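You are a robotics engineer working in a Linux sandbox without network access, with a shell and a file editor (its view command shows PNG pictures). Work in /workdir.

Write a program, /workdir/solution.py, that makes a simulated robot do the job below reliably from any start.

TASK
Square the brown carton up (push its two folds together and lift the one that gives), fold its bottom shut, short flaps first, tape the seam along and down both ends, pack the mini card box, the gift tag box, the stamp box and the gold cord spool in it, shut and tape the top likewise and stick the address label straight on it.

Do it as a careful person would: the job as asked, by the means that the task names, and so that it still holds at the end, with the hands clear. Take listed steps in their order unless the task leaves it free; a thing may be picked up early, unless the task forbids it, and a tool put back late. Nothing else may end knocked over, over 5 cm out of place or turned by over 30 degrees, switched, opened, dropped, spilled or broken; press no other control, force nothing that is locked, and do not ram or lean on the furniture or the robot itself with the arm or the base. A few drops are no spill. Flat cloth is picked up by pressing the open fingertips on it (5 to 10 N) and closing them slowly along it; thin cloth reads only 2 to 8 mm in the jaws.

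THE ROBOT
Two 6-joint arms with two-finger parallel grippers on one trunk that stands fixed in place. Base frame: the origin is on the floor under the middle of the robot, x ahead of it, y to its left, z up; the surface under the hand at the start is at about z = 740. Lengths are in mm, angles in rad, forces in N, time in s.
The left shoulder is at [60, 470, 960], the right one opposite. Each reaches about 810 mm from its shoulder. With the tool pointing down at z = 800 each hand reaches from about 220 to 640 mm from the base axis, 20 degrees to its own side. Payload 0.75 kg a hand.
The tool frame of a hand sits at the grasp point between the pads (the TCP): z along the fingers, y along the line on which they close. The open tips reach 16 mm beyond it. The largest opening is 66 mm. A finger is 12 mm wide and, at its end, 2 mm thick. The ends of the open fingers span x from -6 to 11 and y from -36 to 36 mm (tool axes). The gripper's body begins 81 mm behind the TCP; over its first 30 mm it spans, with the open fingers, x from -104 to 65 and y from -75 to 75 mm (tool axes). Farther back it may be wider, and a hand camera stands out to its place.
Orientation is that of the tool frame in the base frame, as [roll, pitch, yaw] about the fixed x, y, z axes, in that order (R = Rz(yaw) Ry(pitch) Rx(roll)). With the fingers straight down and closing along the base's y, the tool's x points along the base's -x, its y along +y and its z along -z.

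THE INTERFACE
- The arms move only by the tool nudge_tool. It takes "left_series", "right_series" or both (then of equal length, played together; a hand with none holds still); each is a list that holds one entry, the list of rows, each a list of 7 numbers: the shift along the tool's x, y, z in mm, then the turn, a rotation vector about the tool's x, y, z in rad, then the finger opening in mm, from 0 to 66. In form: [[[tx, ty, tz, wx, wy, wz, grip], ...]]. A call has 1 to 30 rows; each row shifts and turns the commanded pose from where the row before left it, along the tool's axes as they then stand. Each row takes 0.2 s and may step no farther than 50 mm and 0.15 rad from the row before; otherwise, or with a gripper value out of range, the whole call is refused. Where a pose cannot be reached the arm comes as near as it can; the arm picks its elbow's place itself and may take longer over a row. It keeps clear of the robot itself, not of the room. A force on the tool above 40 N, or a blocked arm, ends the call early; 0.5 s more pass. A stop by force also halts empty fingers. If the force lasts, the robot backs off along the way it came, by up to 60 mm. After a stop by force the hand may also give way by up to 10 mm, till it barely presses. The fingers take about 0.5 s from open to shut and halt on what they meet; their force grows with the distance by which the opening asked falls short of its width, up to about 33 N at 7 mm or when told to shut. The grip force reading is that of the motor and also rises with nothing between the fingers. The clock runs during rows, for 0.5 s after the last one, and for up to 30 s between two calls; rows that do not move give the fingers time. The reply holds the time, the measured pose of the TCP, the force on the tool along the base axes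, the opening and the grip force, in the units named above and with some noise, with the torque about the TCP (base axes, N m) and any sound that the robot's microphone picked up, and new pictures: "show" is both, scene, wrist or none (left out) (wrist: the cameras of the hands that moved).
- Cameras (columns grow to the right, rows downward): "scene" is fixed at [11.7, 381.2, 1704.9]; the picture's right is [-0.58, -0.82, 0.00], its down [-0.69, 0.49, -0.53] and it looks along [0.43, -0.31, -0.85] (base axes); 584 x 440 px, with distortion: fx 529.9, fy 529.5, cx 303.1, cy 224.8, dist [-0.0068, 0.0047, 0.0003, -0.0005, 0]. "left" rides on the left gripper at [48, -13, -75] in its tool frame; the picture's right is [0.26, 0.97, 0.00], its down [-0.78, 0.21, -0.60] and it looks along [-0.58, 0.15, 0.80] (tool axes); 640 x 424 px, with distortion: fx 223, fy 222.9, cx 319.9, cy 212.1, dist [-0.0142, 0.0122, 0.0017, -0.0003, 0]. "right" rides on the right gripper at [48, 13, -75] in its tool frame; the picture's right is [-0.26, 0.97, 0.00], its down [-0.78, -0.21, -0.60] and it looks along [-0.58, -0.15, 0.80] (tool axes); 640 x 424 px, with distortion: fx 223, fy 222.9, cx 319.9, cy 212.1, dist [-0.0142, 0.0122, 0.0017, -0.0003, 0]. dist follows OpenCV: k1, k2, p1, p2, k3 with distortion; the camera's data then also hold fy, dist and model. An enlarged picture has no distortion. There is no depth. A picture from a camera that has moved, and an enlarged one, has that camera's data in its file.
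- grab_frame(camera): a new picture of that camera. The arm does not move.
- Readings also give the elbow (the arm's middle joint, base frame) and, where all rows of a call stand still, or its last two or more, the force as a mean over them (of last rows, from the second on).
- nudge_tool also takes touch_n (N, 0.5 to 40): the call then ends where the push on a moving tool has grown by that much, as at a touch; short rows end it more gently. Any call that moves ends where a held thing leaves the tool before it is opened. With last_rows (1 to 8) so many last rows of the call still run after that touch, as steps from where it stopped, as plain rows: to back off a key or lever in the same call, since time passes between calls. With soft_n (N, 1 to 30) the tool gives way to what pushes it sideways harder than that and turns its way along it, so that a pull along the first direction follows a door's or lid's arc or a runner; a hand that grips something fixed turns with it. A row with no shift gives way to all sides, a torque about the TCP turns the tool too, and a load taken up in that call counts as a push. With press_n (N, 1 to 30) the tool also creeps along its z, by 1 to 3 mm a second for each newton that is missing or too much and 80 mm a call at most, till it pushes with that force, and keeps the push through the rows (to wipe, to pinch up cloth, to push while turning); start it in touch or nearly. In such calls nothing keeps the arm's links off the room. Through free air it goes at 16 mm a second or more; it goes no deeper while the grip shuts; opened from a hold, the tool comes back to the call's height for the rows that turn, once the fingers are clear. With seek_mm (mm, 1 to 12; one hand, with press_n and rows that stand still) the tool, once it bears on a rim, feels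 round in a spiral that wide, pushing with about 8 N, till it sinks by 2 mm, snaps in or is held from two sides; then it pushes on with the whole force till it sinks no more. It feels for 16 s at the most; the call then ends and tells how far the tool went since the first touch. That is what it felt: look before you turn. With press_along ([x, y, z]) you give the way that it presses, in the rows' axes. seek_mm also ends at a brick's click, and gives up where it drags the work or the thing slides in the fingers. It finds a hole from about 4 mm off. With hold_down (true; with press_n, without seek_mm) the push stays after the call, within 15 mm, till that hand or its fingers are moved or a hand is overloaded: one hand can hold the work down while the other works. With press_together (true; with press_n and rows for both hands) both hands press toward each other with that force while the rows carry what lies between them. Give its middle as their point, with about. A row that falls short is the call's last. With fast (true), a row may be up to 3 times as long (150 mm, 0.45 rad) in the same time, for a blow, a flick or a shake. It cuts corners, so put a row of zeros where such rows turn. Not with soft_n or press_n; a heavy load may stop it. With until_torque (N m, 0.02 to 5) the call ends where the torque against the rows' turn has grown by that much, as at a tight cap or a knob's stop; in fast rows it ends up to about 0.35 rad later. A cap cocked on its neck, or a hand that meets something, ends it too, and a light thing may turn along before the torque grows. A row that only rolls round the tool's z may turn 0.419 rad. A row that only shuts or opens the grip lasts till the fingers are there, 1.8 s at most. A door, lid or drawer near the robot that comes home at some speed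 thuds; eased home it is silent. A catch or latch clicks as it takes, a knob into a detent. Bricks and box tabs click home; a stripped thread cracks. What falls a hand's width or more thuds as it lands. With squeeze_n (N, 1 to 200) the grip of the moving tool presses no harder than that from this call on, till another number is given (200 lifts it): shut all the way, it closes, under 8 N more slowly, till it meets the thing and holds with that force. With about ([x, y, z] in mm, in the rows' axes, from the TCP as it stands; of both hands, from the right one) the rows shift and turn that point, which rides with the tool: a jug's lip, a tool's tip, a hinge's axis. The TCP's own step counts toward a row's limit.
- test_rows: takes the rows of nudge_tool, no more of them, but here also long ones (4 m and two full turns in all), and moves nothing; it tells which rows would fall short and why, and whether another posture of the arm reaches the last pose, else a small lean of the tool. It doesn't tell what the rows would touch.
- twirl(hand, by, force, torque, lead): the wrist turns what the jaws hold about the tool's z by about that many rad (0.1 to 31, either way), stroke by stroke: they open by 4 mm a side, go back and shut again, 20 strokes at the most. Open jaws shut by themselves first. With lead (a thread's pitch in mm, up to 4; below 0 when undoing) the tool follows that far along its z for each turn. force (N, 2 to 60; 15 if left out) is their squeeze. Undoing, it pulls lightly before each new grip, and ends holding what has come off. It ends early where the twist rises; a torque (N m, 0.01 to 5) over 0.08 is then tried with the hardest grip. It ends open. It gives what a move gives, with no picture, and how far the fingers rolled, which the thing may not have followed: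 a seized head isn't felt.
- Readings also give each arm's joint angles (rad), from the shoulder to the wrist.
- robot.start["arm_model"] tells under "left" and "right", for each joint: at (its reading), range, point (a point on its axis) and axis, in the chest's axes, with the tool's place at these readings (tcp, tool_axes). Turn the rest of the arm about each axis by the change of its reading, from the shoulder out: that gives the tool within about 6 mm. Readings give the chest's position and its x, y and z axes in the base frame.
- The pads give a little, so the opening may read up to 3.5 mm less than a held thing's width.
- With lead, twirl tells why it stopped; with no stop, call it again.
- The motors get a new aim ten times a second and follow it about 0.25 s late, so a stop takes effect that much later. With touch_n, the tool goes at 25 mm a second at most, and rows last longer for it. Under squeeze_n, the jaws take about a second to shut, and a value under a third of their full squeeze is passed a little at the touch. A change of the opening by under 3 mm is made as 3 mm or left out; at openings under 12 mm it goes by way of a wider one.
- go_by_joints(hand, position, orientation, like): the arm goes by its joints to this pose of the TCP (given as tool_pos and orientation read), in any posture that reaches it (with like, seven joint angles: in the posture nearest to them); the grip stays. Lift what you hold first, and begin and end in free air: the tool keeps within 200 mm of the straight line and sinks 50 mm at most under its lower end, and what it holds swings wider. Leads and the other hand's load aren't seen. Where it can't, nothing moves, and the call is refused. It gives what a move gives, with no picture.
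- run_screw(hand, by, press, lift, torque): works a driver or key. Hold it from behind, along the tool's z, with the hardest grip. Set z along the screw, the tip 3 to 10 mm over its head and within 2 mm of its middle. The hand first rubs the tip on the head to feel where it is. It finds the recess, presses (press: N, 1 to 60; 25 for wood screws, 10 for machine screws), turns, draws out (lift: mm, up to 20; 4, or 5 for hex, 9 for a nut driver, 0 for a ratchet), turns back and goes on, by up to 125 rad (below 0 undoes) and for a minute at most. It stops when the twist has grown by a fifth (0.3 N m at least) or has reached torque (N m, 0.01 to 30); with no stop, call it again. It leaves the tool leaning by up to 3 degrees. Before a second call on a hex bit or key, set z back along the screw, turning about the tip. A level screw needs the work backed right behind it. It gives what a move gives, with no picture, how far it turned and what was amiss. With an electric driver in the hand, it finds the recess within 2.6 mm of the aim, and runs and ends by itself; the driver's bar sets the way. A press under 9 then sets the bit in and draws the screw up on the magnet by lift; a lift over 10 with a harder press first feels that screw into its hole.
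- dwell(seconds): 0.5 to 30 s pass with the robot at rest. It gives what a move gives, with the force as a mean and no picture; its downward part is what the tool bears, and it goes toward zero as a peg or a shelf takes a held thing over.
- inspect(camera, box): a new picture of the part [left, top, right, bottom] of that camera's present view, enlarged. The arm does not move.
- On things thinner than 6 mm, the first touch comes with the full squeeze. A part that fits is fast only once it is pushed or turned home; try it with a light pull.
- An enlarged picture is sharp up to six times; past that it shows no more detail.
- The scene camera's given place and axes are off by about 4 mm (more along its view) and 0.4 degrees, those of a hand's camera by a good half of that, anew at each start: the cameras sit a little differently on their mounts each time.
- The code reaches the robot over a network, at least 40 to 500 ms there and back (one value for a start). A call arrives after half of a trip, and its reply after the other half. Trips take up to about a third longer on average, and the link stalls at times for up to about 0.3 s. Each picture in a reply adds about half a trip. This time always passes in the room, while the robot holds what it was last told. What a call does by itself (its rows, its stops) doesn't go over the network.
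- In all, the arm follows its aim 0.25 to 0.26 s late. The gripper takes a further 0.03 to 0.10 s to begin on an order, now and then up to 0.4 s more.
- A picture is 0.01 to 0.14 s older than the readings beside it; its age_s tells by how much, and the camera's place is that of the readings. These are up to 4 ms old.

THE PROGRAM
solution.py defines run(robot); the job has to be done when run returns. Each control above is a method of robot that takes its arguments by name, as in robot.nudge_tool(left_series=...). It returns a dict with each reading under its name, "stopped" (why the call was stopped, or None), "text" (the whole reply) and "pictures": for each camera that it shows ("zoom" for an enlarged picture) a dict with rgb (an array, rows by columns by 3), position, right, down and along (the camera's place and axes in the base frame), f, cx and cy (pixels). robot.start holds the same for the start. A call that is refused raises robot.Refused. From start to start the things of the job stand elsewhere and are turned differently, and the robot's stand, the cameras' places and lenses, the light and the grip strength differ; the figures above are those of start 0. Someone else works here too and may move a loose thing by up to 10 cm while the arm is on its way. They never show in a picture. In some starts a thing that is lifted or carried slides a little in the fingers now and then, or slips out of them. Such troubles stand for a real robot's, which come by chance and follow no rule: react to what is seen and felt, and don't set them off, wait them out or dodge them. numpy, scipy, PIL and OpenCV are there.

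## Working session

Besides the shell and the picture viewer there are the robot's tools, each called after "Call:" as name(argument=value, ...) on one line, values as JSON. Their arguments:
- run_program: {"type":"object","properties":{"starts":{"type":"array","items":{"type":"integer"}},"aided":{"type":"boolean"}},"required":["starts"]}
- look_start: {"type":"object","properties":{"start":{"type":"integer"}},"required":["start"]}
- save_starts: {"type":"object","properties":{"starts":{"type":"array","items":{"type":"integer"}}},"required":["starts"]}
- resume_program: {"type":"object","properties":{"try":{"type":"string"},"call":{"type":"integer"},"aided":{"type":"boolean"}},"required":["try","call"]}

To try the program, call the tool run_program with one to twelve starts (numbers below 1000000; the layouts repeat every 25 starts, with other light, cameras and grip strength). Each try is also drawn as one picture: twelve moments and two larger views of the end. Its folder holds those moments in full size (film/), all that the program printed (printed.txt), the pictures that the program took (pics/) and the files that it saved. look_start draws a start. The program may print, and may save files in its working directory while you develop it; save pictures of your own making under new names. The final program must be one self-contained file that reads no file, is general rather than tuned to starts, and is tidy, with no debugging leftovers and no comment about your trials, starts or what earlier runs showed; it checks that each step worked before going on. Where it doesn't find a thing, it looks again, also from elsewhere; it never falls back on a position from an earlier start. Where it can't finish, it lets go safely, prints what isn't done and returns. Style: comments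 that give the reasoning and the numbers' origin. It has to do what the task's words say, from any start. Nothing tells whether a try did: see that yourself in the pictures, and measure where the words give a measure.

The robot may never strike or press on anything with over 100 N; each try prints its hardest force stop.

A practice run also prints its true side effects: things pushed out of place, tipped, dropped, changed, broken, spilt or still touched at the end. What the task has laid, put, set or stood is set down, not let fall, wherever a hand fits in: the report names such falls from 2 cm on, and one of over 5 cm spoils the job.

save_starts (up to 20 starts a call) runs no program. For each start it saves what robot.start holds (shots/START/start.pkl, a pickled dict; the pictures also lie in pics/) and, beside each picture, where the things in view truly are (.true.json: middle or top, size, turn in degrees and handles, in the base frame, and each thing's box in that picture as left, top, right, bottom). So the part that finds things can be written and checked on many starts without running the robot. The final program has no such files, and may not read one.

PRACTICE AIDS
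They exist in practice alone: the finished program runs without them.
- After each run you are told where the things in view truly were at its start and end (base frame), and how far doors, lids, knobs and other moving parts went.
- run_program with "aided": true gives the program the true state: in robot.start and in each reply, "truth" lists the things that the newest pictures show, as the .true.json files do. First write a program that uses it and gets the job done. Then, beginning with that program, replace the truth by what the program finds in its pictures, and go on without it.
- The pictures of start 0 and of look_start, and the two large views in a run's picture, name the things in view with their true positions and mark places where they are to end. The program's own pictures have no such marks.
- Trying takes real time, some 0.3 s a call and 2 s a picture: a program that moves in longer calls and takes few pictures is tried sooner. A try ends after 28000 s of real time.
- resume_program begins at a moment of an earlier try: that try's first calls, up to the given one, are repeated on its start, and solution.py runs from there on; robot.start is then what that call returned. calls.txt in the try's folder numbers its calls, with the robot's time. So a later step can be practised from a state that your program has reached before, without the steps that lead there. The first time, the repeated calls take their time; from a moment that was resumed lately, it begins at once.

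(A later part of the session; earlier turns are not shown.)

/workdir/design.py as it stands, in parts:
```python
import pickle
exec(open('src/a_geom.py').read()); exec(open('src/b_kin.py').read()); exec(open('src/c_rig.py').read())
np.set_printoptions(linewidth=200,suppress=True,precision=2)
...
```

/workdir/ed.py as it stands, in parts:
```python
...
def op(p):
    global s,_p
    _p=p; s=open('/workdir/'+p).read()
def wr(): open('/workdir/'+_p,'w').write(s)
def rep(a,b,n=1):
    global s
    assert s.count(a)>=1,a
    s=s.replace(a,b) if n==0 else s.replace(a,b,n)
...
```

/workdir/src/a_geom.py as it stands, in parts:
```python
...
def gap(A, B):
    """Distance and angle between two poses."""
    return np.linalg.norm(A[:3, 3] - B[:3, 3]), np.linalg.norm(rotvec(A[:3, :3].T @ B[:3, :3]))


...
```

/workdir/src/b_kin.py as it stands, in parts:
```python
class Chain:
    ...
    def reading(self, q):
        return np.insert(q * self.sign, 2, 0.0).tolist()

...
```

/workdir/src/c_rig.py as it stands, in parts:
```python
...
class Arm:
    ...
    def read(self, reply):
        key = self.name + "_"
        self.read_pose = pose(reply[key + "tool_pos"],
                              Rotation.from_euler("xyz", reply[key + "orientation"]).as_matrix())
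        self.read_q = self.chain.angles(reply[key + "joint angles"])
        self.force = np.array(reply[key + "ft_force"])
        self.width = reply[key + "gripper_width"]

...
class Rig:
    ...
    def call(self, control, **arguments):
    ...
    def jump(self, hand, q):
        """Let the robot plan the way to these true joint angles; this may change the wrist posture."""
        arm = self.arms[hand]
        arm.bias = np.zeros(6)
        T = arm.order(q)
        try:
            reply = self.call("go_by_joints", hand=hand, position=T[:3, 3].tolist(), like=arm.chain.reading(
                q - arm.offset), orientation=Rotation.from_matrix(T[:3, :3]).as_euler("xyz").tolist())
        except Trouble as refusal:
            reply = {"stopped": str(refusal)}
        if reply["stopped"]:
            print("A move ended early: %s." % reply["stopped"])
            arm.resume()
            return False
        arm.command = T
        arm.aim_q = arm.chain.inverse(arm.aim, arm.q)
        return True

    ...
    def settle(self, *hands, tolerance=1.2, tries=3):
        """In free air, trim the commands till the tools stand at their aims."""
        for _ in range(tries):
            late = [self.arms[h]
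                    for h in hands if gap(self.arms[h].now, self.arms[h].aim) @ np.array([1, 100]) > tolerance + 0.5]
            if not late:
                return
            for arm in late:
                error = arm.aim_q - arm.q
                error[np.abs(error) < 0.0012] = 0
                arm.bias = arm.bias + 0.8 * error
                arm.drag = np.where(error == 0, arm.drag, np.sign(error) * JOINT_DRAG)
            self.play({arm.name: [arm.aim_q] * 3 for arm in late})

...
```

```bash
cd /workdir; cat > /tmp/e1.py <<'EOF'
exec(open('/workdir/ed.py').read())
op('src/c_rig.py')
rep('''            reply = self.call("go_by_joints", hand=hand, position=T[:3, 3].tolist(), like=arm.chain.reading(
                q - arm.offset), orientation=Rotation.from_matrix(T[:3, :3]).as_euler("xyz").tolist())
''','''            reply = self.call("go_by_joints", hand=hand, position=T[:3, 3].tolist(),
                              orientation=Rotation.from_matrix(T[:3, :3]).as_euler("xyz").tolist(),
                              like=arm.chain.reading(q - arm.offset))
''')
rep('''            late = [self.arms[h]
                    for h in hands if gap(self.arms[h].now, self.arms[h].aim) @ np.array([1, 100]) > tolerance + 0.5]
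''','''            late = [arm for h, arm in self.arms.items()
                    if h in hands and gap(arm.now, arm.aim) @ np.array([1, 100]) > tolerance + 0.5]
''')
wr()
EOF
python3 /tmp/e1.py; cat src/d_cal.py src/e_plan.py
```

```text
# ---------------------------------------------------------------------------
# Calibration. The joint readings are off by constant angles, and the trunk and every camera sit a little off their
# stated places. The leaflet is rich in corners and stands still, so all cameras look at it, the hands from six
# postures each, and the errors are those that make all rays to the same corner meet. The flat carton serves as a
# second target, which ties the arms to the table's height.
# ---------------------------------------------------------------------------
LEAFLET_MIDDLE_Z = TABLE + 130      # it leans back about 25 degrees behind the work place
LEAFLET_LEAN = 25 * DEG
# Camera place, row of the picture that sees the leaflet (degrees below its middle) and roll of the view,
# for the left hand; the right one mirrors them. They spread all six joint angles widely.
SURVEY = [((320, 450, 1150), -30, -80), ((250, 430, 1240), 10, -70), ((280, 130, 1070), -30, -10),
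          ((420, 210, 1240), -30, 10), ((300, 260, 1190), -30, 70), ((410, 370, 1190), -30, 100)]


def gaze(arm, eye, target, row, roll):
    """Tool pose that puts its camera at `eye` and sees `target` at the given row angle, clear of the fingers."""
    seen = arm.camera[:3, :3] @ unit([-0.03 * arm.chain.side, np.tan(row), 1])
    R = axes(np.asarray(target, float) - eye, x=-Z) @ rz(roll) @ axes(seen, x=X).T
    return pose(eye - R @ arm.camera[:3, 3], R)


def find_leaflet(view):
    """Middle of the dark print on white that stands behind the work place, or None if the view shows none."""
    rgb = view.rgb.astype(np.float32)
    grey = rgb.mean(-1)
    paper = cv2.morphologyEx(rgb, cv2.MORPH_CLOSE, np.ones((5, 5)))
    white = (paper[..., 2] > 0.68 * paper[..., 0]) & (paper.mean(-1) > np.median(grey))     # wood has less blue
    rows, columns = np.nonzero(white & (grey < 0.85 * paper.mean(-1)))
    P = view.hit(np.c_[columns, rows], LEAFLET_MIDDLE_Z)
    P = P[(P[:, 0] > 600) & (P[:, 0] < 1050) & (np.abs(P[:, 1]) < 400)]     # on the table, beyond the hands' reach
    return np.median(P, 0) if len(P) >= 30 else None


def leaflet_tracks(views, middle):
    """The same leaflet corners in many views: rows of corner number, view number and pixel."""
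    u, v = np.meshgrid(np.arange(-330, 330, 0.8), np.arange(-260, 260, 0.8))
    plane = middle - u[..., None] * Y - v[..., None] * np.array([np.sin(LEAFLET_LEAN), 0, np.cos(LEAFLET_LEAN)])
    sift = cv2.SIFT_create(2500, contrastThreshold=0.02)
    maps, flats, keys = [], [], []
    for view in views:
        # Drawn onto the leaflet's rough plane, all views look alike whatever their slant.
        maps.append(view.project(plane).astype(np.float32))
        grey = sample(cv2.cvtColor(view.rgb, cv2.COLOR_RGB2GRAY), maps[-1]).astype(np.float32)
        flats.append(np.clip(grey * 220 / max(np.percentile(grey, 97), 20), 0, 255).astype(np.uint8))
        mask = cv2.erode(view.holds(maps[-1]).astype(np.uint8), np.ones((9, 9))) * (cv2.blur(flats[-1], (21, 21)) > 60)
        points, codes = sift.detectAndCompute(flats[-1], mask.astype(np.uint8))
        keys.append((np.array([p.pt for p in points], np.float32), codes))

    def link(a, b):
        if min(len(keys[a][0]), len(keys[b][0])) < 20:
            return None, []
        pairs = cv2.BFMatcher().knnMatch(keys[a][1], keys[b][1], k=2)
        i, j = np.array([(m.queryIdx, m.trainIdx) for m, n in pairs if m.distance < 0.8 * n.distance],
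                        int).reshape(-1, 2).T
        H, good = cv2.findHomography(keys[a][0][i], keys[b][0][j], cv2.RANSAC, 2.5) if len(i) > 12 else (None, None)
        return (H, keys[a][0][i[good.ravel() > 0]]) if H is not None and good.sum() >= 15 else (None, [])

    def detail(image):
        image = image.astype(np.float32)
        wide = cv2.GaussianBlur(image, (0, 0), 7)
        return np.clip(128 + 200 * (cv2.GaussianBlur(image, (0, 0), 1.0) - wide) / (wide + 25), 0, 255).astype(np.uint8)

    richest = np.argsort([-len(k[0]) * (view.name != "scene") for k, view in zip(keys, views)])[:3]
    links = max(([link(a, b) for b in range(len(views))] for a in richest),
                key=lambda found: sum(np.sqrt(len(p)) for _, p in found) - np.sqrt(max(len(p) for _, p in found)))
    first = int(np.argmax([len(p) for _, p in links]))
    shared = np.concatenate([p for k, (_, p) in enumerate(links) if k != first and len(p)] or [np.zeros((0, 2))])
    if len(shared) < 60:
        raise Trouble("the cameras found too little in common to calibrate the arms")
    mask = np.zeros(u.shape, np.uint8)
    mask[tuple(shared[:, ::-1].astype(int).T)] = 1
    base = detail(flats[first])
    corners = cv2.goodFeaturesToTrack(base, 160, 0.02, 14, mask=cv2.dilate(mask, np.ones((17, 17))), blockSize=9)
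    tracks = []
    for k, (H, _) in enumerate(links):
        if H is None:
            continue
        over = detail(cv2.warpPerspective(flats[k], H, u.shape[::-1], flags=cv2.INTER_LINEAR | cv2.WARP_INVERSE_MAP))
        moved, found, _ = cv2.calcOpticalFlowPyrLK(base, over, corners, None, winSize=(25, 25), maxLevel=1)
        places = sample(maps[k], cv2.perspectiveTransform(moved, H)[:, 0])
        for n, (a, b) in enumerate(zip(corners[:, 0], moved[:, 0])):
            patches = [cv2.getRectSubPix(image, (25, 25), tuple(map(float, p))) for image, p in ((base, a), (over, b))]
            if found[n] and np.linalg.norm(a - b) < 8 and cv2.matchTemplate(*patches, cv2.TM_CCOEFF_NORMED)[0, 0] > 0.8:
                tracks.append((n, k, *places[n]))
    tracks = np.array(tracks)
    counts = np.bincount(tracks[:, 1].astype(int))[tracks[:, 1].astype(int)]
    # The leaflet repeats its drawings, so a view with only a few corners may have matched the wrong one.
    tracks = tracks[counts > 0.35 * np.median(counts)]
    return tracks[np.bincount(tracks[:, 0].astype(int))[tracks[:, 0].astype(int)] >= 4]


def adjust(rig, views, tracks):
    """Bundle adjustment: sets joint offsets and camera mounts, and returns the corners and the rays' miss (mm).

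    tracks has rows of corner number, view number, pixel, the ray's accuracy (mm) and the corner's height, if it is
    known.
    """
    _, first, corner = np.unique(tracks[:, 0], return_index=True, return_inverse=True)
    seen_in, accuracy = tracks[:, 1].astype(int), tracks[:, 4]
    heights, known = np.nan_to_num(tracks[first, 5]), np.isfinite(tracks[first, 5])
    local = np.zeros((len(corner), 3))
    for k, view in enumerate(views):
        local[seen_in == k] = view.rays(tracks[seen_in == k, 2:4]) @ view.T[:3, :3]
    stated = camera_pose(rig.lenses["scene"])
    # Expected size of each error: arms, scene camera, the trunk's height and turn, and a little for each single view,
    # for the arm's flex. A view counts as much as some 20 corners, since its corners err together.
    one_arm = np.r_[np.array([1.5, 1.2, 1.2, 4, 3, 4]) * DEG, [2.0] * 3, [0.25 * DEG] * 3]
    spread = np.r_[one_arm, one_arm, 3, 3, 5, [0.4 * DEG] * 3, 4, 1 * DEG, np.tile([0.06 * DEG] * 3, len(views))]
    weight = np.sqrt(20 / np.maximum(np.bincount(seen_in), 20))[seen_in] / accuracy

    def misses(x):
        x = x * spread
        cameras, trunk = [], pose(x[30] * Z, rz(x[31]))
        for view, wobble in zip(views, x[32:].reshape(-1, 3)):
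            if view.name == "scene":
                T = stated @ pose(x[24:27], rot(x[27:30]))
            else:
                arm, e = rig.arms[view.name], x[12 * HANDS.index(view.name):]
                T = trunk @ arm.stated.forward(view.read_q + e[:6]) @ arm.camera @ pose(e[6:9], rot(e[9:12] + wobble))
            cameras.append(T)
        cameras = np.array(cameras)[seen_in]
        d, eye = np.einsum("nij,nj->ni", cameras[:, :3, :3], local), cameras[:, :3, 3]
        across = np.eye(3) - d[:, :, None] * d[:, None, :]
        A, b = known[:, None, None] * np.outer(Z, Z), heights[:, None] * Z
        np.add.at(A, corner, across * trust[:, None, None])
        np.add.at(b, corner, np.einsum("nij,nj->ni", across, eye) * trust[:, None])
        points = np.linalg.solve(A + 1e-9 * np.eye(3), b[..., None])[..., 0]
        return np.einsum("nij,nj->ni", across, points[corner] - eye), points

    def errors(x):
        miss, points = misses(x)
        return np.r_[(miss * (weight * np.sqrt(trust))[:, None]).ravel(),
                     known * (points[:, 2] - heights) / accuracy[first], x]

    x, trust = np.zeros(len(spread)), np.ones(len(corner))
    for _ in range(4):
        x = least_squares(errors, x, method="lm", max_nfev=5 * len(x)).x
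        miss = np.linalg.norm(misses(x)[0], axis=1)
        trust = 1 / (1 + (miss / accuracy / (2.5 * np.median(miss / accuracy))) ** 4)
    points = misses(x)[1]
    NOTE("adjusted", x[:32] @ x[:32], x[32:] @ x[32:], np.round(x[30:32] * [4, 1], 1))
    x = x * spread
    for k, h in enumerate(HANDS):
        arm, e = rig.arms[h], x[12 * k:]
        offset = e[:6] + [x[31], 0, 0, 0, 0, 0]
        arm.aim_q, arm.offset, arm.mount = arm.aim_q + offset - arm.offset, offset, pose(e[6:9], rot(e[9:12]))
        arm.chain.shoulder = rz(x[31]) @ arm.stated.shoulder + x[30] * Z
    rig.scene_pose = stated @ pose(x[24:27], rot(x[27:30]))
    return points, np.median(miss)


def face(rig, target, eye, row, roll):
    """Turn both hands' cameras to the target, from one of the places of the survey."""
    goals = {}
    for h, arm in rig.arms.items():
        side = arm.chain.side
        T = gaze(arm, np.array(eye) * [1, side, 1], target, row * DEG, side * roll * DEG)
        goals[h] = [arm.chain.inverse(T, flip=False)]
    rig.play(rig.rows_of(**goals))
    rig.call("dwell", seconds=0.6)      # a picture is older than its readings, so the arms must be at rest


def seek_leaflet(rig):
    """The leaflet's middle. An arm may hide it at first; then the hands rise, and all cameras look ahead for it."""
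    for name in ("scene",) + CAMERAS:
        middle = find_leaflet(rig.look(name))
        if middle is not None:
            return middle
        face(rig, [900, 0, LEAFLET_MIDDLE_Z], *SURVEY[0])
    raise Trouble("the cameras do not find the leaflet to calibrate on")


def calibrate(rig):
    """Calibrate on the leaflet. Returns a box that covers it, the views and the tracks."""
    rig.anchor(rise=0.05)
    middle = seek_leaflet(rig)
    outline = middle + np.array([[s * 65, t * 220, s * 140] for s in (-1, 1) for t in (-1, 1)])
    views = []
    for number, place in enumerate(SURVEY):
        face(rig, middle, *place)
        views += [rig.look(name, outline, margin=1.0) for name in (CAMERAS if number in (0, 2) else HANDS)]
    tracks = leaflet_tracks(views, middle)
    tracks = np.c_[tracks, np.tile([0.15, np.nan], (len(tracks), 1))]
    counts = np.bincount(tracks[:, 1].astype(int), minlength=len(views))
    points, miss = adjust(rig, views, tracks)
    NOTE("cal", counts, miss)
    for h in HANDS:
        if sum(n >= 15 for n, view in zip(counts, views) if view.name == h) < 4 or miss > 1.0:
            raise Trouble("the %s arm could not be calibrated" % h)
    middle = np.median(points, 0)
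    facing = axes(np.linalg.svd(points - middle, full_matrices=False)[2][2], y=Z)
    return box(pose(middle, facing), [-230, -170, -5], [230, 170, 5]), views, tracks

# ---------------------------------------------------------------------------
# Keeping clear. An arm is covered by balls, everything else by boxes (pose, half size).
# ---------------------------------------------------------------------------
TIP = 16.0      # the fingertips reach this far beyond the TCP


def tip_pose(point, R):
    """Tool pose that has the middle of its fingertips at this point."""
    return pose(np.asarray(point, float) - TIP * R[:, 2], R)


def box(T, low, high):
    """The box between two corners given in the frame T."""
    low, high = np.array(low, float), np.array(high, float)
    return T @ pose((low + high) / 2), np.abs(high - low) / 2


def cylinder(T, radius, low, high):
    """As box, round the z axis of T; its half size has only two numbers."""
    return T @ pose((low + high) / 2 * Z), np.array([radius, (high - low) / 2])


def placed(T, solids):
    return [(T @ F, half) for F, half in solids]


def box_corners(boxes):
    signs = np.array([[i, j, k] for i in (-1, 1) for j in (-1, 1) for k in (-1, 1)])
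    return np.concatenate([at(T, signs * half) for T, half in boxes])


def hand_balls(width, side):
    """Rows of x, y, z, radius (tool frame) and the clearance wanted, which is least near the fingertips."""
    balls = [(2, j * width / 2, TIP - 3, 6, -12) for j in (-1, 1)]      # the tips themselves are meant to touch
    for back in (9, 16, 25, 36, 50, 66, 82):
        # Seen in the hand cameras: a finger widens and thickens by 0.39 mm for each mm behind its tip.
        wide, thick = min(4 + 0.39 * back, 28), min(2 + 0.39 * back, 26)
        balls += [(i * (wide - thick / 2), j * (width + thick) / 2, TIP - back, thick / 2, 0.12 * (back - 9))
                  for i in (-1, 0, 1) for j in (-1, 1)]
    balls += [(x, y, -86, 14, 10) for x in (-8, 8) for y in (-62, -40, -14, 14, 40, 62)]               # rail
    balls += [(x, y, -78, 5, 10) for x in (-16, 16) for y in (-71, 71)]
    balls += [(56, -13 * side, -81, 15, 10), (35, -13 * side, -95, 14, 10)]                            # camera
    balls += [(x, y, z, 20, 10) for x in (-50, -74, -98) for y in (-9, 9) for z in (-108, -132)]       # bracket
    balls += [(0, 0, -120, 28, 12), (0, 0, -160, 38, 12), (0, 0, -200, 44, 12)]                        # wrist
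    return np.array(balls, float)


def arm_balls(arm, Q, width=None, laden=True):
    """Middles (postures x balls x 3), radii and wanted clearances of an arm and of what it carries."""
    chain, Q = arm.chain, np.atleast_2d(Q)
    hand = hand_balls(arm.grip if width is None else width, chain.side)
    if laden and arm.carried is not None:
        hand = np.vstack([hand, arm.carried])
    upper = Rotation.from_euler("ZY", np.c_[Q[:, 0], Q[:, 1] + chain.crook]).as_matrix()
    fore = Rotation.from_euler("ZY", np.c_[Q[:, 0], Q[:, 1] + Q[:, 2]]).as_matrix()
    R = fore @ Rotation.from_euler("ZYZ", Q[:, 3:]).as_matrix()
    elbow = chain.shoulder + chain.upper * upper[:, :, 2]
    wrist = elbow + chain.fore * fore[:, :, 2]
    share = np.linspace(0, 0.84, 6)[None, :, None]
    middles = np.concatenate([wrist[:, None] + (hand[:, :3] + chain.hand * Z) @ R.transpose(0, 2, 1),
                              elbow[:, None] + share * (wrist - elbow)[:, None]], 1)
    return middles, np.r_[hand[:, 3], [42.0] * 6], np.r_[hand[:, 4], [15.0] * 6]


class Obstacles:
    """Boxes, and the balls of the other arm as arm_balls gives them for one posture."""

    def __init__(self, boxes, other=None):
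        self.frames = np.array([inv(T)[:3] for T, _ in boxes])
        self.halves = np.array([half for _, half in boxes])
        self.other = other

    def beside(self, other):
        both = copy.copy(self)
        both.other = other
        return both

    def distance(self, P):
        """From each point to the nearest obstacle; below zero inside one."""
        local = (P @ self.frames[:, :, :3].reshape(-1, 3).T).reshape(P.shape[:-1] + (-1, 3)) + self.frames[:, :, 3]
        beyond = np.abs(local) - self.halves
        d = (np.linalg.norm(np.maximum(beyond, 0), axis=-1) + np.minimum(beyond.max(-1), 0)).min(-1)
        if self.other is not None:
            middles, radii, _ = self.other
            apart = cdist(P.reshape(-1, 3), middles[0]) - radii - 12     # the robot keeps a margin to itself
            d = np.minimum(d, apart.min(-1).reshape(d.shape))
        return d

    def crowding(self, balls):
        """For each posture, by how much (mm) the arm comes nearer than it should."""
        middles, radii, wanted = balls
        return (radii + wanted - self.distance(middles)).max(-1)


def leans(z, spread, step=10):
    """Directions up to `spread` degrees from z, each with a cost that is 1 at 30 degrees."""
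    R = axes(z, x=[0.3, 0.1, 1])
    return [((tilt / 30) ** 2, R @ rz(a) @ ry(tilt * DEG) @ Z) for tilt in np.arange(0, spread + 1, step)
            for a in np.linspace(0, 2 * np.pi, max(1, round(360 * np.sin(tilt * DEG) / step)), endpoint=False)]


def stances(z, spread, closing=None, step=10):
    """Tool rotations that lean from z, with costs; they close as nearly as can be along `closing`, or any way."""
    if closing is not None:
        return [(cost, axes(d, y=s * np.asarray(closing))) for cost, d in leans(z, spread, step) for s in (1, -1)]
    return [(cost, axes(d, x=[0.3, 0.1, 1]) @ rz(a * DEG)) for cost, d in leans(z, spread, step)
            for a in range(0, 360, 30)]


def gripping(normal):
    """Tool rotations, with costs, in which the pads touch a face, and not just the slippery fingers: those that lean
    mainly about the line on which they close."""
    return [((lean / 30) ** 2 + abs(cant) / 10, axes(-normal, x=[0.3, 0.1, 1]) @ rz(a * DEG) @ rx(cant * DEG)
             @ ry(lean * DEG)) for a in range(0, 360, 15) for lean in range(-30, 31, 10) for cant in (-5, 0, 5)]


def strain(arm, q):
    """Cost of a posture near a joint stop, near the stretched arm or with the wrist straight."""
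    chain = arm.chain
    room = min(chain.room(q), chain.room(q - arm.offset), abs(q[4]) - 8 * DEG) / DEG
    spare = (chain.upper + chain.fore) * (1 - np.cos((q[2] - chain.crook) / 2))       # mm of reach that are left
    return 100.0 if room < 4 or spare < 12 else max(0.0, 18 - room, (32 - spare) * 0.8) ** 2 / 150


def within_reach(arm, T, shift):
    """As much of this shift from the pose T as the arm can follow."""
    return shift * next((s
                         for s in (1, 0.85, 0.7, 0.55, 0.4) if strain(arm, arm.solve(shifted(T, s * shift))) < 50), 0.2)


def choose(arm, options, path, scenes, width=None, limit=12.0, steady=True):
    """The best of the options (cost, choice): path(choice) gives tool poses, each to keep clear of its scene.

    Returns the cost and the choice; 3 mm of missing clearance cost as much as a lean of 30 degrees, and the joints'
    travel breaks ties. On a steady path no joint may swing round between two poses.
    """
    best, chosen, known = limit, None, {}

    def rate(k, T):
        key = (k, T.round(3).tobytes())      # many options share their first or their last pose
        if key not in known:
            q = arm.solve(T)
            cost = strain(arm, q)
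            if cost < best:
                scene = scenes if isinstance(scenes, Obstacles) else scenes[k]
                cost += max(0.0, scene.crowding(arm_balls(arm, q, width))[0]) / 3
            known[key] = cost, q
        return known[key]

    for cost, choice in sorted(options, key=lambda option: option[0]):
        if cost >= best:
            break
        poses, worst, Q = path(choice), 0.0, {}
        for k in [0, len(poses) - 1] + list(range(1, len(poses) - 1)):
            extra, Q[k] = rate(k, poses[k])
            worst = max(worst, extra)
            if cost + worst >= best:
                break
        else:
            steps = np.abs(np.diff([Q[k] for k in sorted(Q)], axis=0))
            cost += worst + 0.03 * np.abs(Q[0] - arm.aim_q).sum() + 0.1 * steps.sum()
            if cost < best and not (steady and (steps > 1.2).any()):
                best, chosen = cost, choice
    return best, chosen


def choose_both(arms, tasks, scenes, width=None, limit=12.0):
    """As choose, for two arms that move together; tasks has options and path by hand. Each has first pick once."""
    best, chosen = 2 * limit, None
    for first, second in (HANDS, HANDS[::-1]):
        cost, choice = choose(arms[first], *tasks[first], scenes, width, min(limit, best))
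        if choice is None:
            break
        shared = [scene.beside(arm_balls(arms[first], arms[first].solve(T), width))
                  for scene, T in zip(scenes, tasks[first][1](choice))]
        more, other = choose(arms[second], *tasks[second], shared, width, min(limit, best - cost))
        if other is not None:
            best, chosen = cost + more, {first: choice, second: other}
    return best, chosen


def route(arm, goal, scene):
    """Postures through which the arm gets to the goal. Each of its balls keeps 15 mm more than wanted (20 mm at least),
    except near the ends, where it may be as close as it is there."""
    start = arm.aim_q
    ends, radii, wanted = arm_balls(arm, [start, goal])
    spare = scene.distance(ends) - radii - 2

    def free(a, b):
        middles = arm_balls(arm, np.linspace(a, b, int(np.abs(a - b).max() / 0.035) + 3))[0]
        needed = (spare + 0.06 * np.linalg.norm(middles[:, None] - ends, axis=-1)).min(1)
        return bool((scene.distance(middles) - radii >= np.minimum(np.maximum(wanted + 15, 20), needed)).all())

    def length(*postures):
        return sum(np.linalg.norm((a - b) * [1, 1, 1, 0.4, 0.4, 0.3]) for a, b in zip(postures, postures[1:]))

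    if free(start, goal):
        return [goal]
    dice = np.random.default_rng(0)
    for scatter in (0.25, 0.5):
        # Ways round lie mostly above the straight way, where shoulder and elbow are drawn up.
        stops = start + dice.uniform(-0.1, 1.1, (120, 1)) * (goal - start) + scatter * dice.normal(
            [0, -0.7, -0.4, 0, 0, 0], 1, (120, 6))
        stops = sorted((q for q in stops if arm.chain.room(q) > 0.1 and q[4] * np.sign(goal[4]) > 0.25),
                       key=lambda q: length(start, q, goal))
        outs, ins = [], []
        for q in stops:
            out, home = free(start, q), free(q, goal)
            if out and home:
                return [q, goal]
            outs += [q] * out
            ins += [q] * home
        for a, b in sorted(((a, b) for a in outs for b in ins), key=lambda pair: length(start, *pair, goal))[:60]:
            if free(a, b):
                return [a, b, goal]
    raise Trouble("the %s arm finds no free way" % arm.name)
```

```bash
cd /workdir; cat src/f_things.py
```

```text
# ---------------------------------------------------------------------------
# The things. Their sizes were measured in enlarged pictures.
# ---------------------------------------------------------------------------
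BOARD = 3.5                     # the carton's thickness
LONG, SHORT, FLAP = 220.0, 160.0, 80.0
FLAT = 2 * DEG                  # skew of the carton as it comes
WALL_HALF = (47.0, 50.5)        # half height of the short walls and of the long ones, whose flaps shut on top


class Carton:
    """Four walls round the z axis of the frame T: 0 and 2 are the short ones, at +x and -x, 1 and 3 the long ones.

    skew is the angle between neighbouring walls (90 degrees when square). folds[end, wall] is how far a flap is
    folded in, and taped[end] whether tape lies on that end. End 0 is at +z, and is always the end being worked on.
    """

    def __init__(self, T, skew, folds, taped=(False, False)):
        self.T, self.skew, self.folds, self.taped = T, skew, np.array(folds, float), taped

    def but(self, T=None, skew=None, folds=None, taped=None):
        """A copy with these changes; folds (new angles by wall) and taped are those of end 0."""
        other = Carton(self.T if T is None else T, self.skew if skew is None else skew, self.folds,
                       self.taped if taped is None else (taped, self.taped[1]))
        for wall, angle in (folds or {}).items():
            other.folds[0, wall] = angle
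        return other

    def upended(self):
        """The same carton with its ends' numbers swapped, by half a turn of the frame about x."""
        return Carton(self.T @ pose(R=rx(np.pi)), np.pi - self.skew, self.folds[::-1][:, [0, 3, 2, 1]],
                      self.taped[::-1])

    def sheared(self, skew, held):
        """The carton at another skew, with this wall where it was."""
        other = self.but(skew=skew)
        return other.but(T=self.wall(held) @ inv(other.wall(held)) @ other.T)

    def wall(self, i):
        """Frame in the middle of a wall's board: x points outward, y along the wall."""
        R = rz((self.skew - np.pi / 2, np.pi / 2)[i % 2] + np.pi * (i // 2))
        middle = (LONG / 2 * X, SHORT / 2 * level(self.skew))[i % 2] * (1, -1)[i // 2]
        return self.T @ pose(middle + R[:, 0] * BOARD / 2, R)

    def flap(self, i, angle=None, end=0):
        """Frame in the middle of a flap's fold: x points out of its outer face, z to its free edge."""
        angle = self.folds[end, i] if angle is None else angle
        return self.wall(i) @ pose(R=rx(np.pi * end)) @ pose(WALL_HALF[i % 2] * Z, ry(-angle))

    def walls(self):
        return [(self.wall(i), np.array([BOARD / 2, (SHORT, LONG)[i % 2] / 2, WALL_HALF[i % 2]])) for i in range(4)]

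    def plate(self, i, angle=None, end=0, length=FLAP):
        half = (SHORT, LONG)[i % 2] / 2 - BOARD
        return box(self.flap(i, angle, end), [-BOARD / 2, -half, 0], [BOARD / 2, half, length])

    def boxes(self, stubs=()):
        """Walls and flaps; of the flaps of end 0 that are named in stubs, which a hand works on, only the inner
        half."""
        return self.walls() + [self.plate(i, None, end, FLAP / (1 + (end == 0 and i in stubs))) for i in range(4)
                               for end in (0, 1)]

    def solids(self):
        """All that shows edges. The tape is 48 mm wide and reaches halfway down the walls."""
        x, z = LONG / 2 + BOARD + 0.3, WALL_HALF[1] + BOARD + 0.3
        return self.boxes() + [box(self.T, [-x, -24, 0], [x, 24, sign * z])
                               for taped, sign in zip(self.taped, (1, -1)) if taped]

    def thing(self):
        """The carton as a rigid Thing, in a level frame at its middle."""
        solids = placed(pose(-self.T[:3, 3]), self.solids())
        return Thing(solids, {"brown": np.array([T[:3, 3] for T, _ in solids[:4]])}, solids,
                     self.T[2, 3] - TABLE, ASKEW)

    def carried(self, F):
        """The carton when that level frame has gone to F."""
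        return self.but(T=F @ pose(R=self.T[:3, :3]))

    def outline(self):
        return box_corners(self.boxes())

    def middle(self):
        """Middle of gravity."""
        plates = self.boxes()
        return np.average([T[:3, 3] for T, _ in plates], 0, [half.prod() for _, half in plates])

    def floor(self):
        """Frame on the table under the wall that the carton lies on: x along it, y toward the top flaps."""
        return pose([*self.wall(3)[:2, 3], TABLE], rz(heading(self.T[:3, 0])))

    def on_table(self, clear=0.0):
        return self.but(T=shifted(self.T, (TABLE + clear - self.outline()[:, 2].min()) * Z))

    def mishaps(self):
        """What the carton may have become when a step went wrong: sheared, or toppled over one of its sides."""
        sheared = [self.but(skew=skew * DEG) for skew in (2, 14, 28, 44, 60, 76, 92, 108, 124) if not any(self.taped)]
        toppled = [self.but(T=self.T @ pose(R=rot(axis * sign * np.pi / 2))) for axis in np.eye(3)
                   for sign in (1, -1) if abs(self.T[2, :3] @ axis) < 0.5]
        return [carton.on_table() for carton in sheared + toppled]


def lying_carton(floor, skew, folds=np.zeros((2, 4))):
    """The carton on a long wall, bottom flaps toward the robot."""
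    return Carton(floor @ pose(SHORT / 2 * np.array([np.cos(skew), 0, np.sin(skew)]) + BOARD * Z,
                               rx(np.pi / 2)), skew, folds)


# The tape gun's frame: origin in the middle of its roller, x from the handle to the roller, z along the roller,
# upward as it lies on its side.
ROLLER = 11.8                               # radius
GUN_HEIGHT = 30.0                           # of its frame above the table
GUN_ROLL = np.array([-104.5, 58.5, 0])      # middle of the roll of tape
GUN_MIDDLE = np.array([-120.0, 50, 0])      # middle of gravity
GUN_TIP = np.array([-182.0, 31, -16])       # where the fingertips go
GUN_HELD = np.array([-182.0, 31, -5])       # where the pads then bear
GUN_HAND_ROOM = box(HERE, [-205, 0, -30], [-160, 78, 250])      # what the hand needs over the handle of the lying gun


def gun_balls():
    """As hand_balls, in the gun's frame; the roller itself is left out, since it is meant to touch."""
    rim = [(*(GUN_ROLL + 40 * level(a))[:2], z, 15, 6) for a in np.arange(8) * np.pi / 4 for z in (-15, 14)]
    return np.array(rim + [(x, 31, 0, 19, 8) for x in (-200, -230, -260, -285)]
                    + [(-38, 12, z, 16, 2) for z in (-14, 10)], float)


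def gun_grip(tilt):
    """The hand takes the handle just behind the roll, where the weight twists the grip least, leaning forward
    (degrees)."""
    return tip_pose(GUN_TIP + [0.7 * tilt, 0, 0], axes(ry(-tilt * DEG) @ -Z, y=-Y))


def gun_pose(roller, elevation, way):
    """The gun upright, with its handle pointing along `way` and raised by the elevation (degrees)."""
    return pose(roller, axes(np.cross(Z, way), x=-np.cos(elevation * DEG) * way - np.sin(elevation * DEG) * Z))


# Size of each of the goods, and its place in the carton: toward the left arm, across and above the floor. They
# are piled up at one end, so that the short flap at the other end has room to be creased.
GOODS = {"mini card box": ((120, 56, 34), (34, 38, 0)), "gift tag box": ((104, 54, 28), (36, -38, 0)),
         "stamp box": ((70, 48, 30), (35, 38, 34)), "gold cord spool": ((46, 46, 34), (35, -38, 28))}
ON_GOODS = 108      # degrees at which the other short flap comes to lie on the pile


def good_balls(size):
    """As hand_balls, in the frame on the middle of a good's foot."""
    r = size[2] / 2
    return np.array([(x * (size[0] / 2 - r + 3), y * (size[1] / 2 - r + 3), r, r, 4) for x in (-1, 0, 1)
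                     for y in (-1, 1)])


# The label's frame, and the feeder's, lies on the middle of the edge that sticks out, with x along the label.
LABEL = (114.0, 76.0)
PINCH = np.array([13.0, 0, 0])      # where it is held; some 22 mm of it stick out
DROOP = 21 * DEG                    # by how much its far end bends down when it is held level


def hanging_label(F, droop):
    """The edges of the label that is pinched in the frame F, bent like a beam under its own weight, and the frame of
    its free end."""
    edges, length, half = [], (LABEL[0] - PINCH[0]) / 4, LABEL[1] / 2
    for bend in np.diff(1 - (1 - np.array([0, 1, 3, 5, 7]) / 8) ** 3):
        F = F @ pose(R=ry(bend * droop)) @ pose(length * X)
        edges += [box(F, [-length, y, 0], [0, y, 0.2]) for y in (-half, half)]
    return edges + [box(F, [0, -half, 0], [0, half, 0.2])], F


# A thing in its own frame: the solids whose edges show, points on it by their colour, the boxes to keep clear of,
# the frame's height above the table, and the turns (degrees) that are tried in a search for it.
Thing = namedtuple("Thing", "solids patches bulk height turns")
ASKEW, ANY_WAY = range(-42, 43, 7), range(0, 180, 10)


def grid(xs, ys, z):
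    return np.array([(x, y, z) for x in xs for y in ys], float)


def ring(middle, radius):
    return np.array([middle + radius * level(a) for a in np.arange(10) * np.pi / 5])


def box_model(name, colour):
    """One of the boxes; the tray's floor is 4 mm above the table."""
    x, y, z = GOODS[name][0]
    body = [box(HERE, [-x / 2, -y / 2, 0], [x / 2, y / 2, z])]
    lid = grid(np.linspace(8 - x / 2, x / 2 - 8, 6), np.linspace(8 - y / 2, y / 2 - 8, 4), z)
    return Thing(body, {colour: lid}, body, 4, ANY_WAY)


def spool_model():
    """Two flanges, the cord between them and the bore."""
    solids = [cylinder(HERE, *sizes) for sizes in ((23, 32, 34), (23, 0, 2), (20, 2, 32), (3.5, 30, 34.2))]
    return box_model("gold cord spool", "brown")._replace(solids=solids, turns=[0])


def tray_model():
    """Its colour shows only along the rim, round the goods."""
    body = [box(HERE, [-95, -135, 0], [95, 135, 7])]
    rim = np.r_[grid((-84, 84), range(-120, 121, 30), 5), grid(range(-60, 61, 30), (-126, 126), 5)]
    return Thing(body, {"grey": rim}, body, 0, ANY_WAY)


def gun_model():
    """The roll of tape on its red hub, the roller and the red handle."""
    solids = [cylinder(pose(GUN_ROLL), *sizes) for sizes in ((53.5, -24, 24), (36.5, 20, 25), (14, 20, 28))]
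    solids += [cylinder(HERE, ROLLER, -25, 25), box(HERE, [-299, 20.5, -15], [-164, 41.5, 13])]
    patches = {"red": np.r_[ring(GUN_ROLL + 25 * Z, 25), grid(range(-290, -170, 12), [31], 10)],
               "amber": ring(GUN_ROLL + 24 * Z, 46)}
    bulk = [box(pose(GUN_ROLL, rz(a * DEG)), [-54, -22, -30], [54, 22, 28]) for a in (0, 45, 90, 135)]
    bulk += [box(HERE, [-60, -14, -30], [13, 40, 26]), box(HERE, [-302, 19, -19], [-140, 43, 17])]
    return Thing(solids, patches, bulk, GUN_HEIGHT, ASKEW)


def label_model():
    """The label as it lies on the shut carton."""
    sheet = box(HERE, [0, -LABEL[1] / 2, 0], [LABEL[0], LABEL[1] / 2, 0.3])
    paper = grid(np.linspace(6, LABEL[0] - 6, 6), (-33, -11, 11, 33), 0)
    return Thing([sheet], {"white": paper}, [], 2 * (WALL_HALF[1] + BOARD), ANY_WAY)


def feeder_model():
    """A dark block with the label on it."""
    label, body = label_model(), [box(HERE, [24, -60, -75], [142, 60, 0])]
    rim = np.r_[grid(range(45, 136, 18), (-50, 50), 0), grid([130], (-25, 0, 25), 0)]
    return Thing(label.solids + body, label.patches | {"dark": rim}, body, 75, ASKEW)


THINGS = {"mini card box": box_model("mini card box", "blue"), "gift tag box": box_model("gift tag box", "green"),
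          "stamp box": box_model("stamp box", "red"), "gold cord spool": spool_model(), "tray": tray_model(),
          "tape gun": gun_model(), "label": label_model(), "label feeder": feeder_model()}
```

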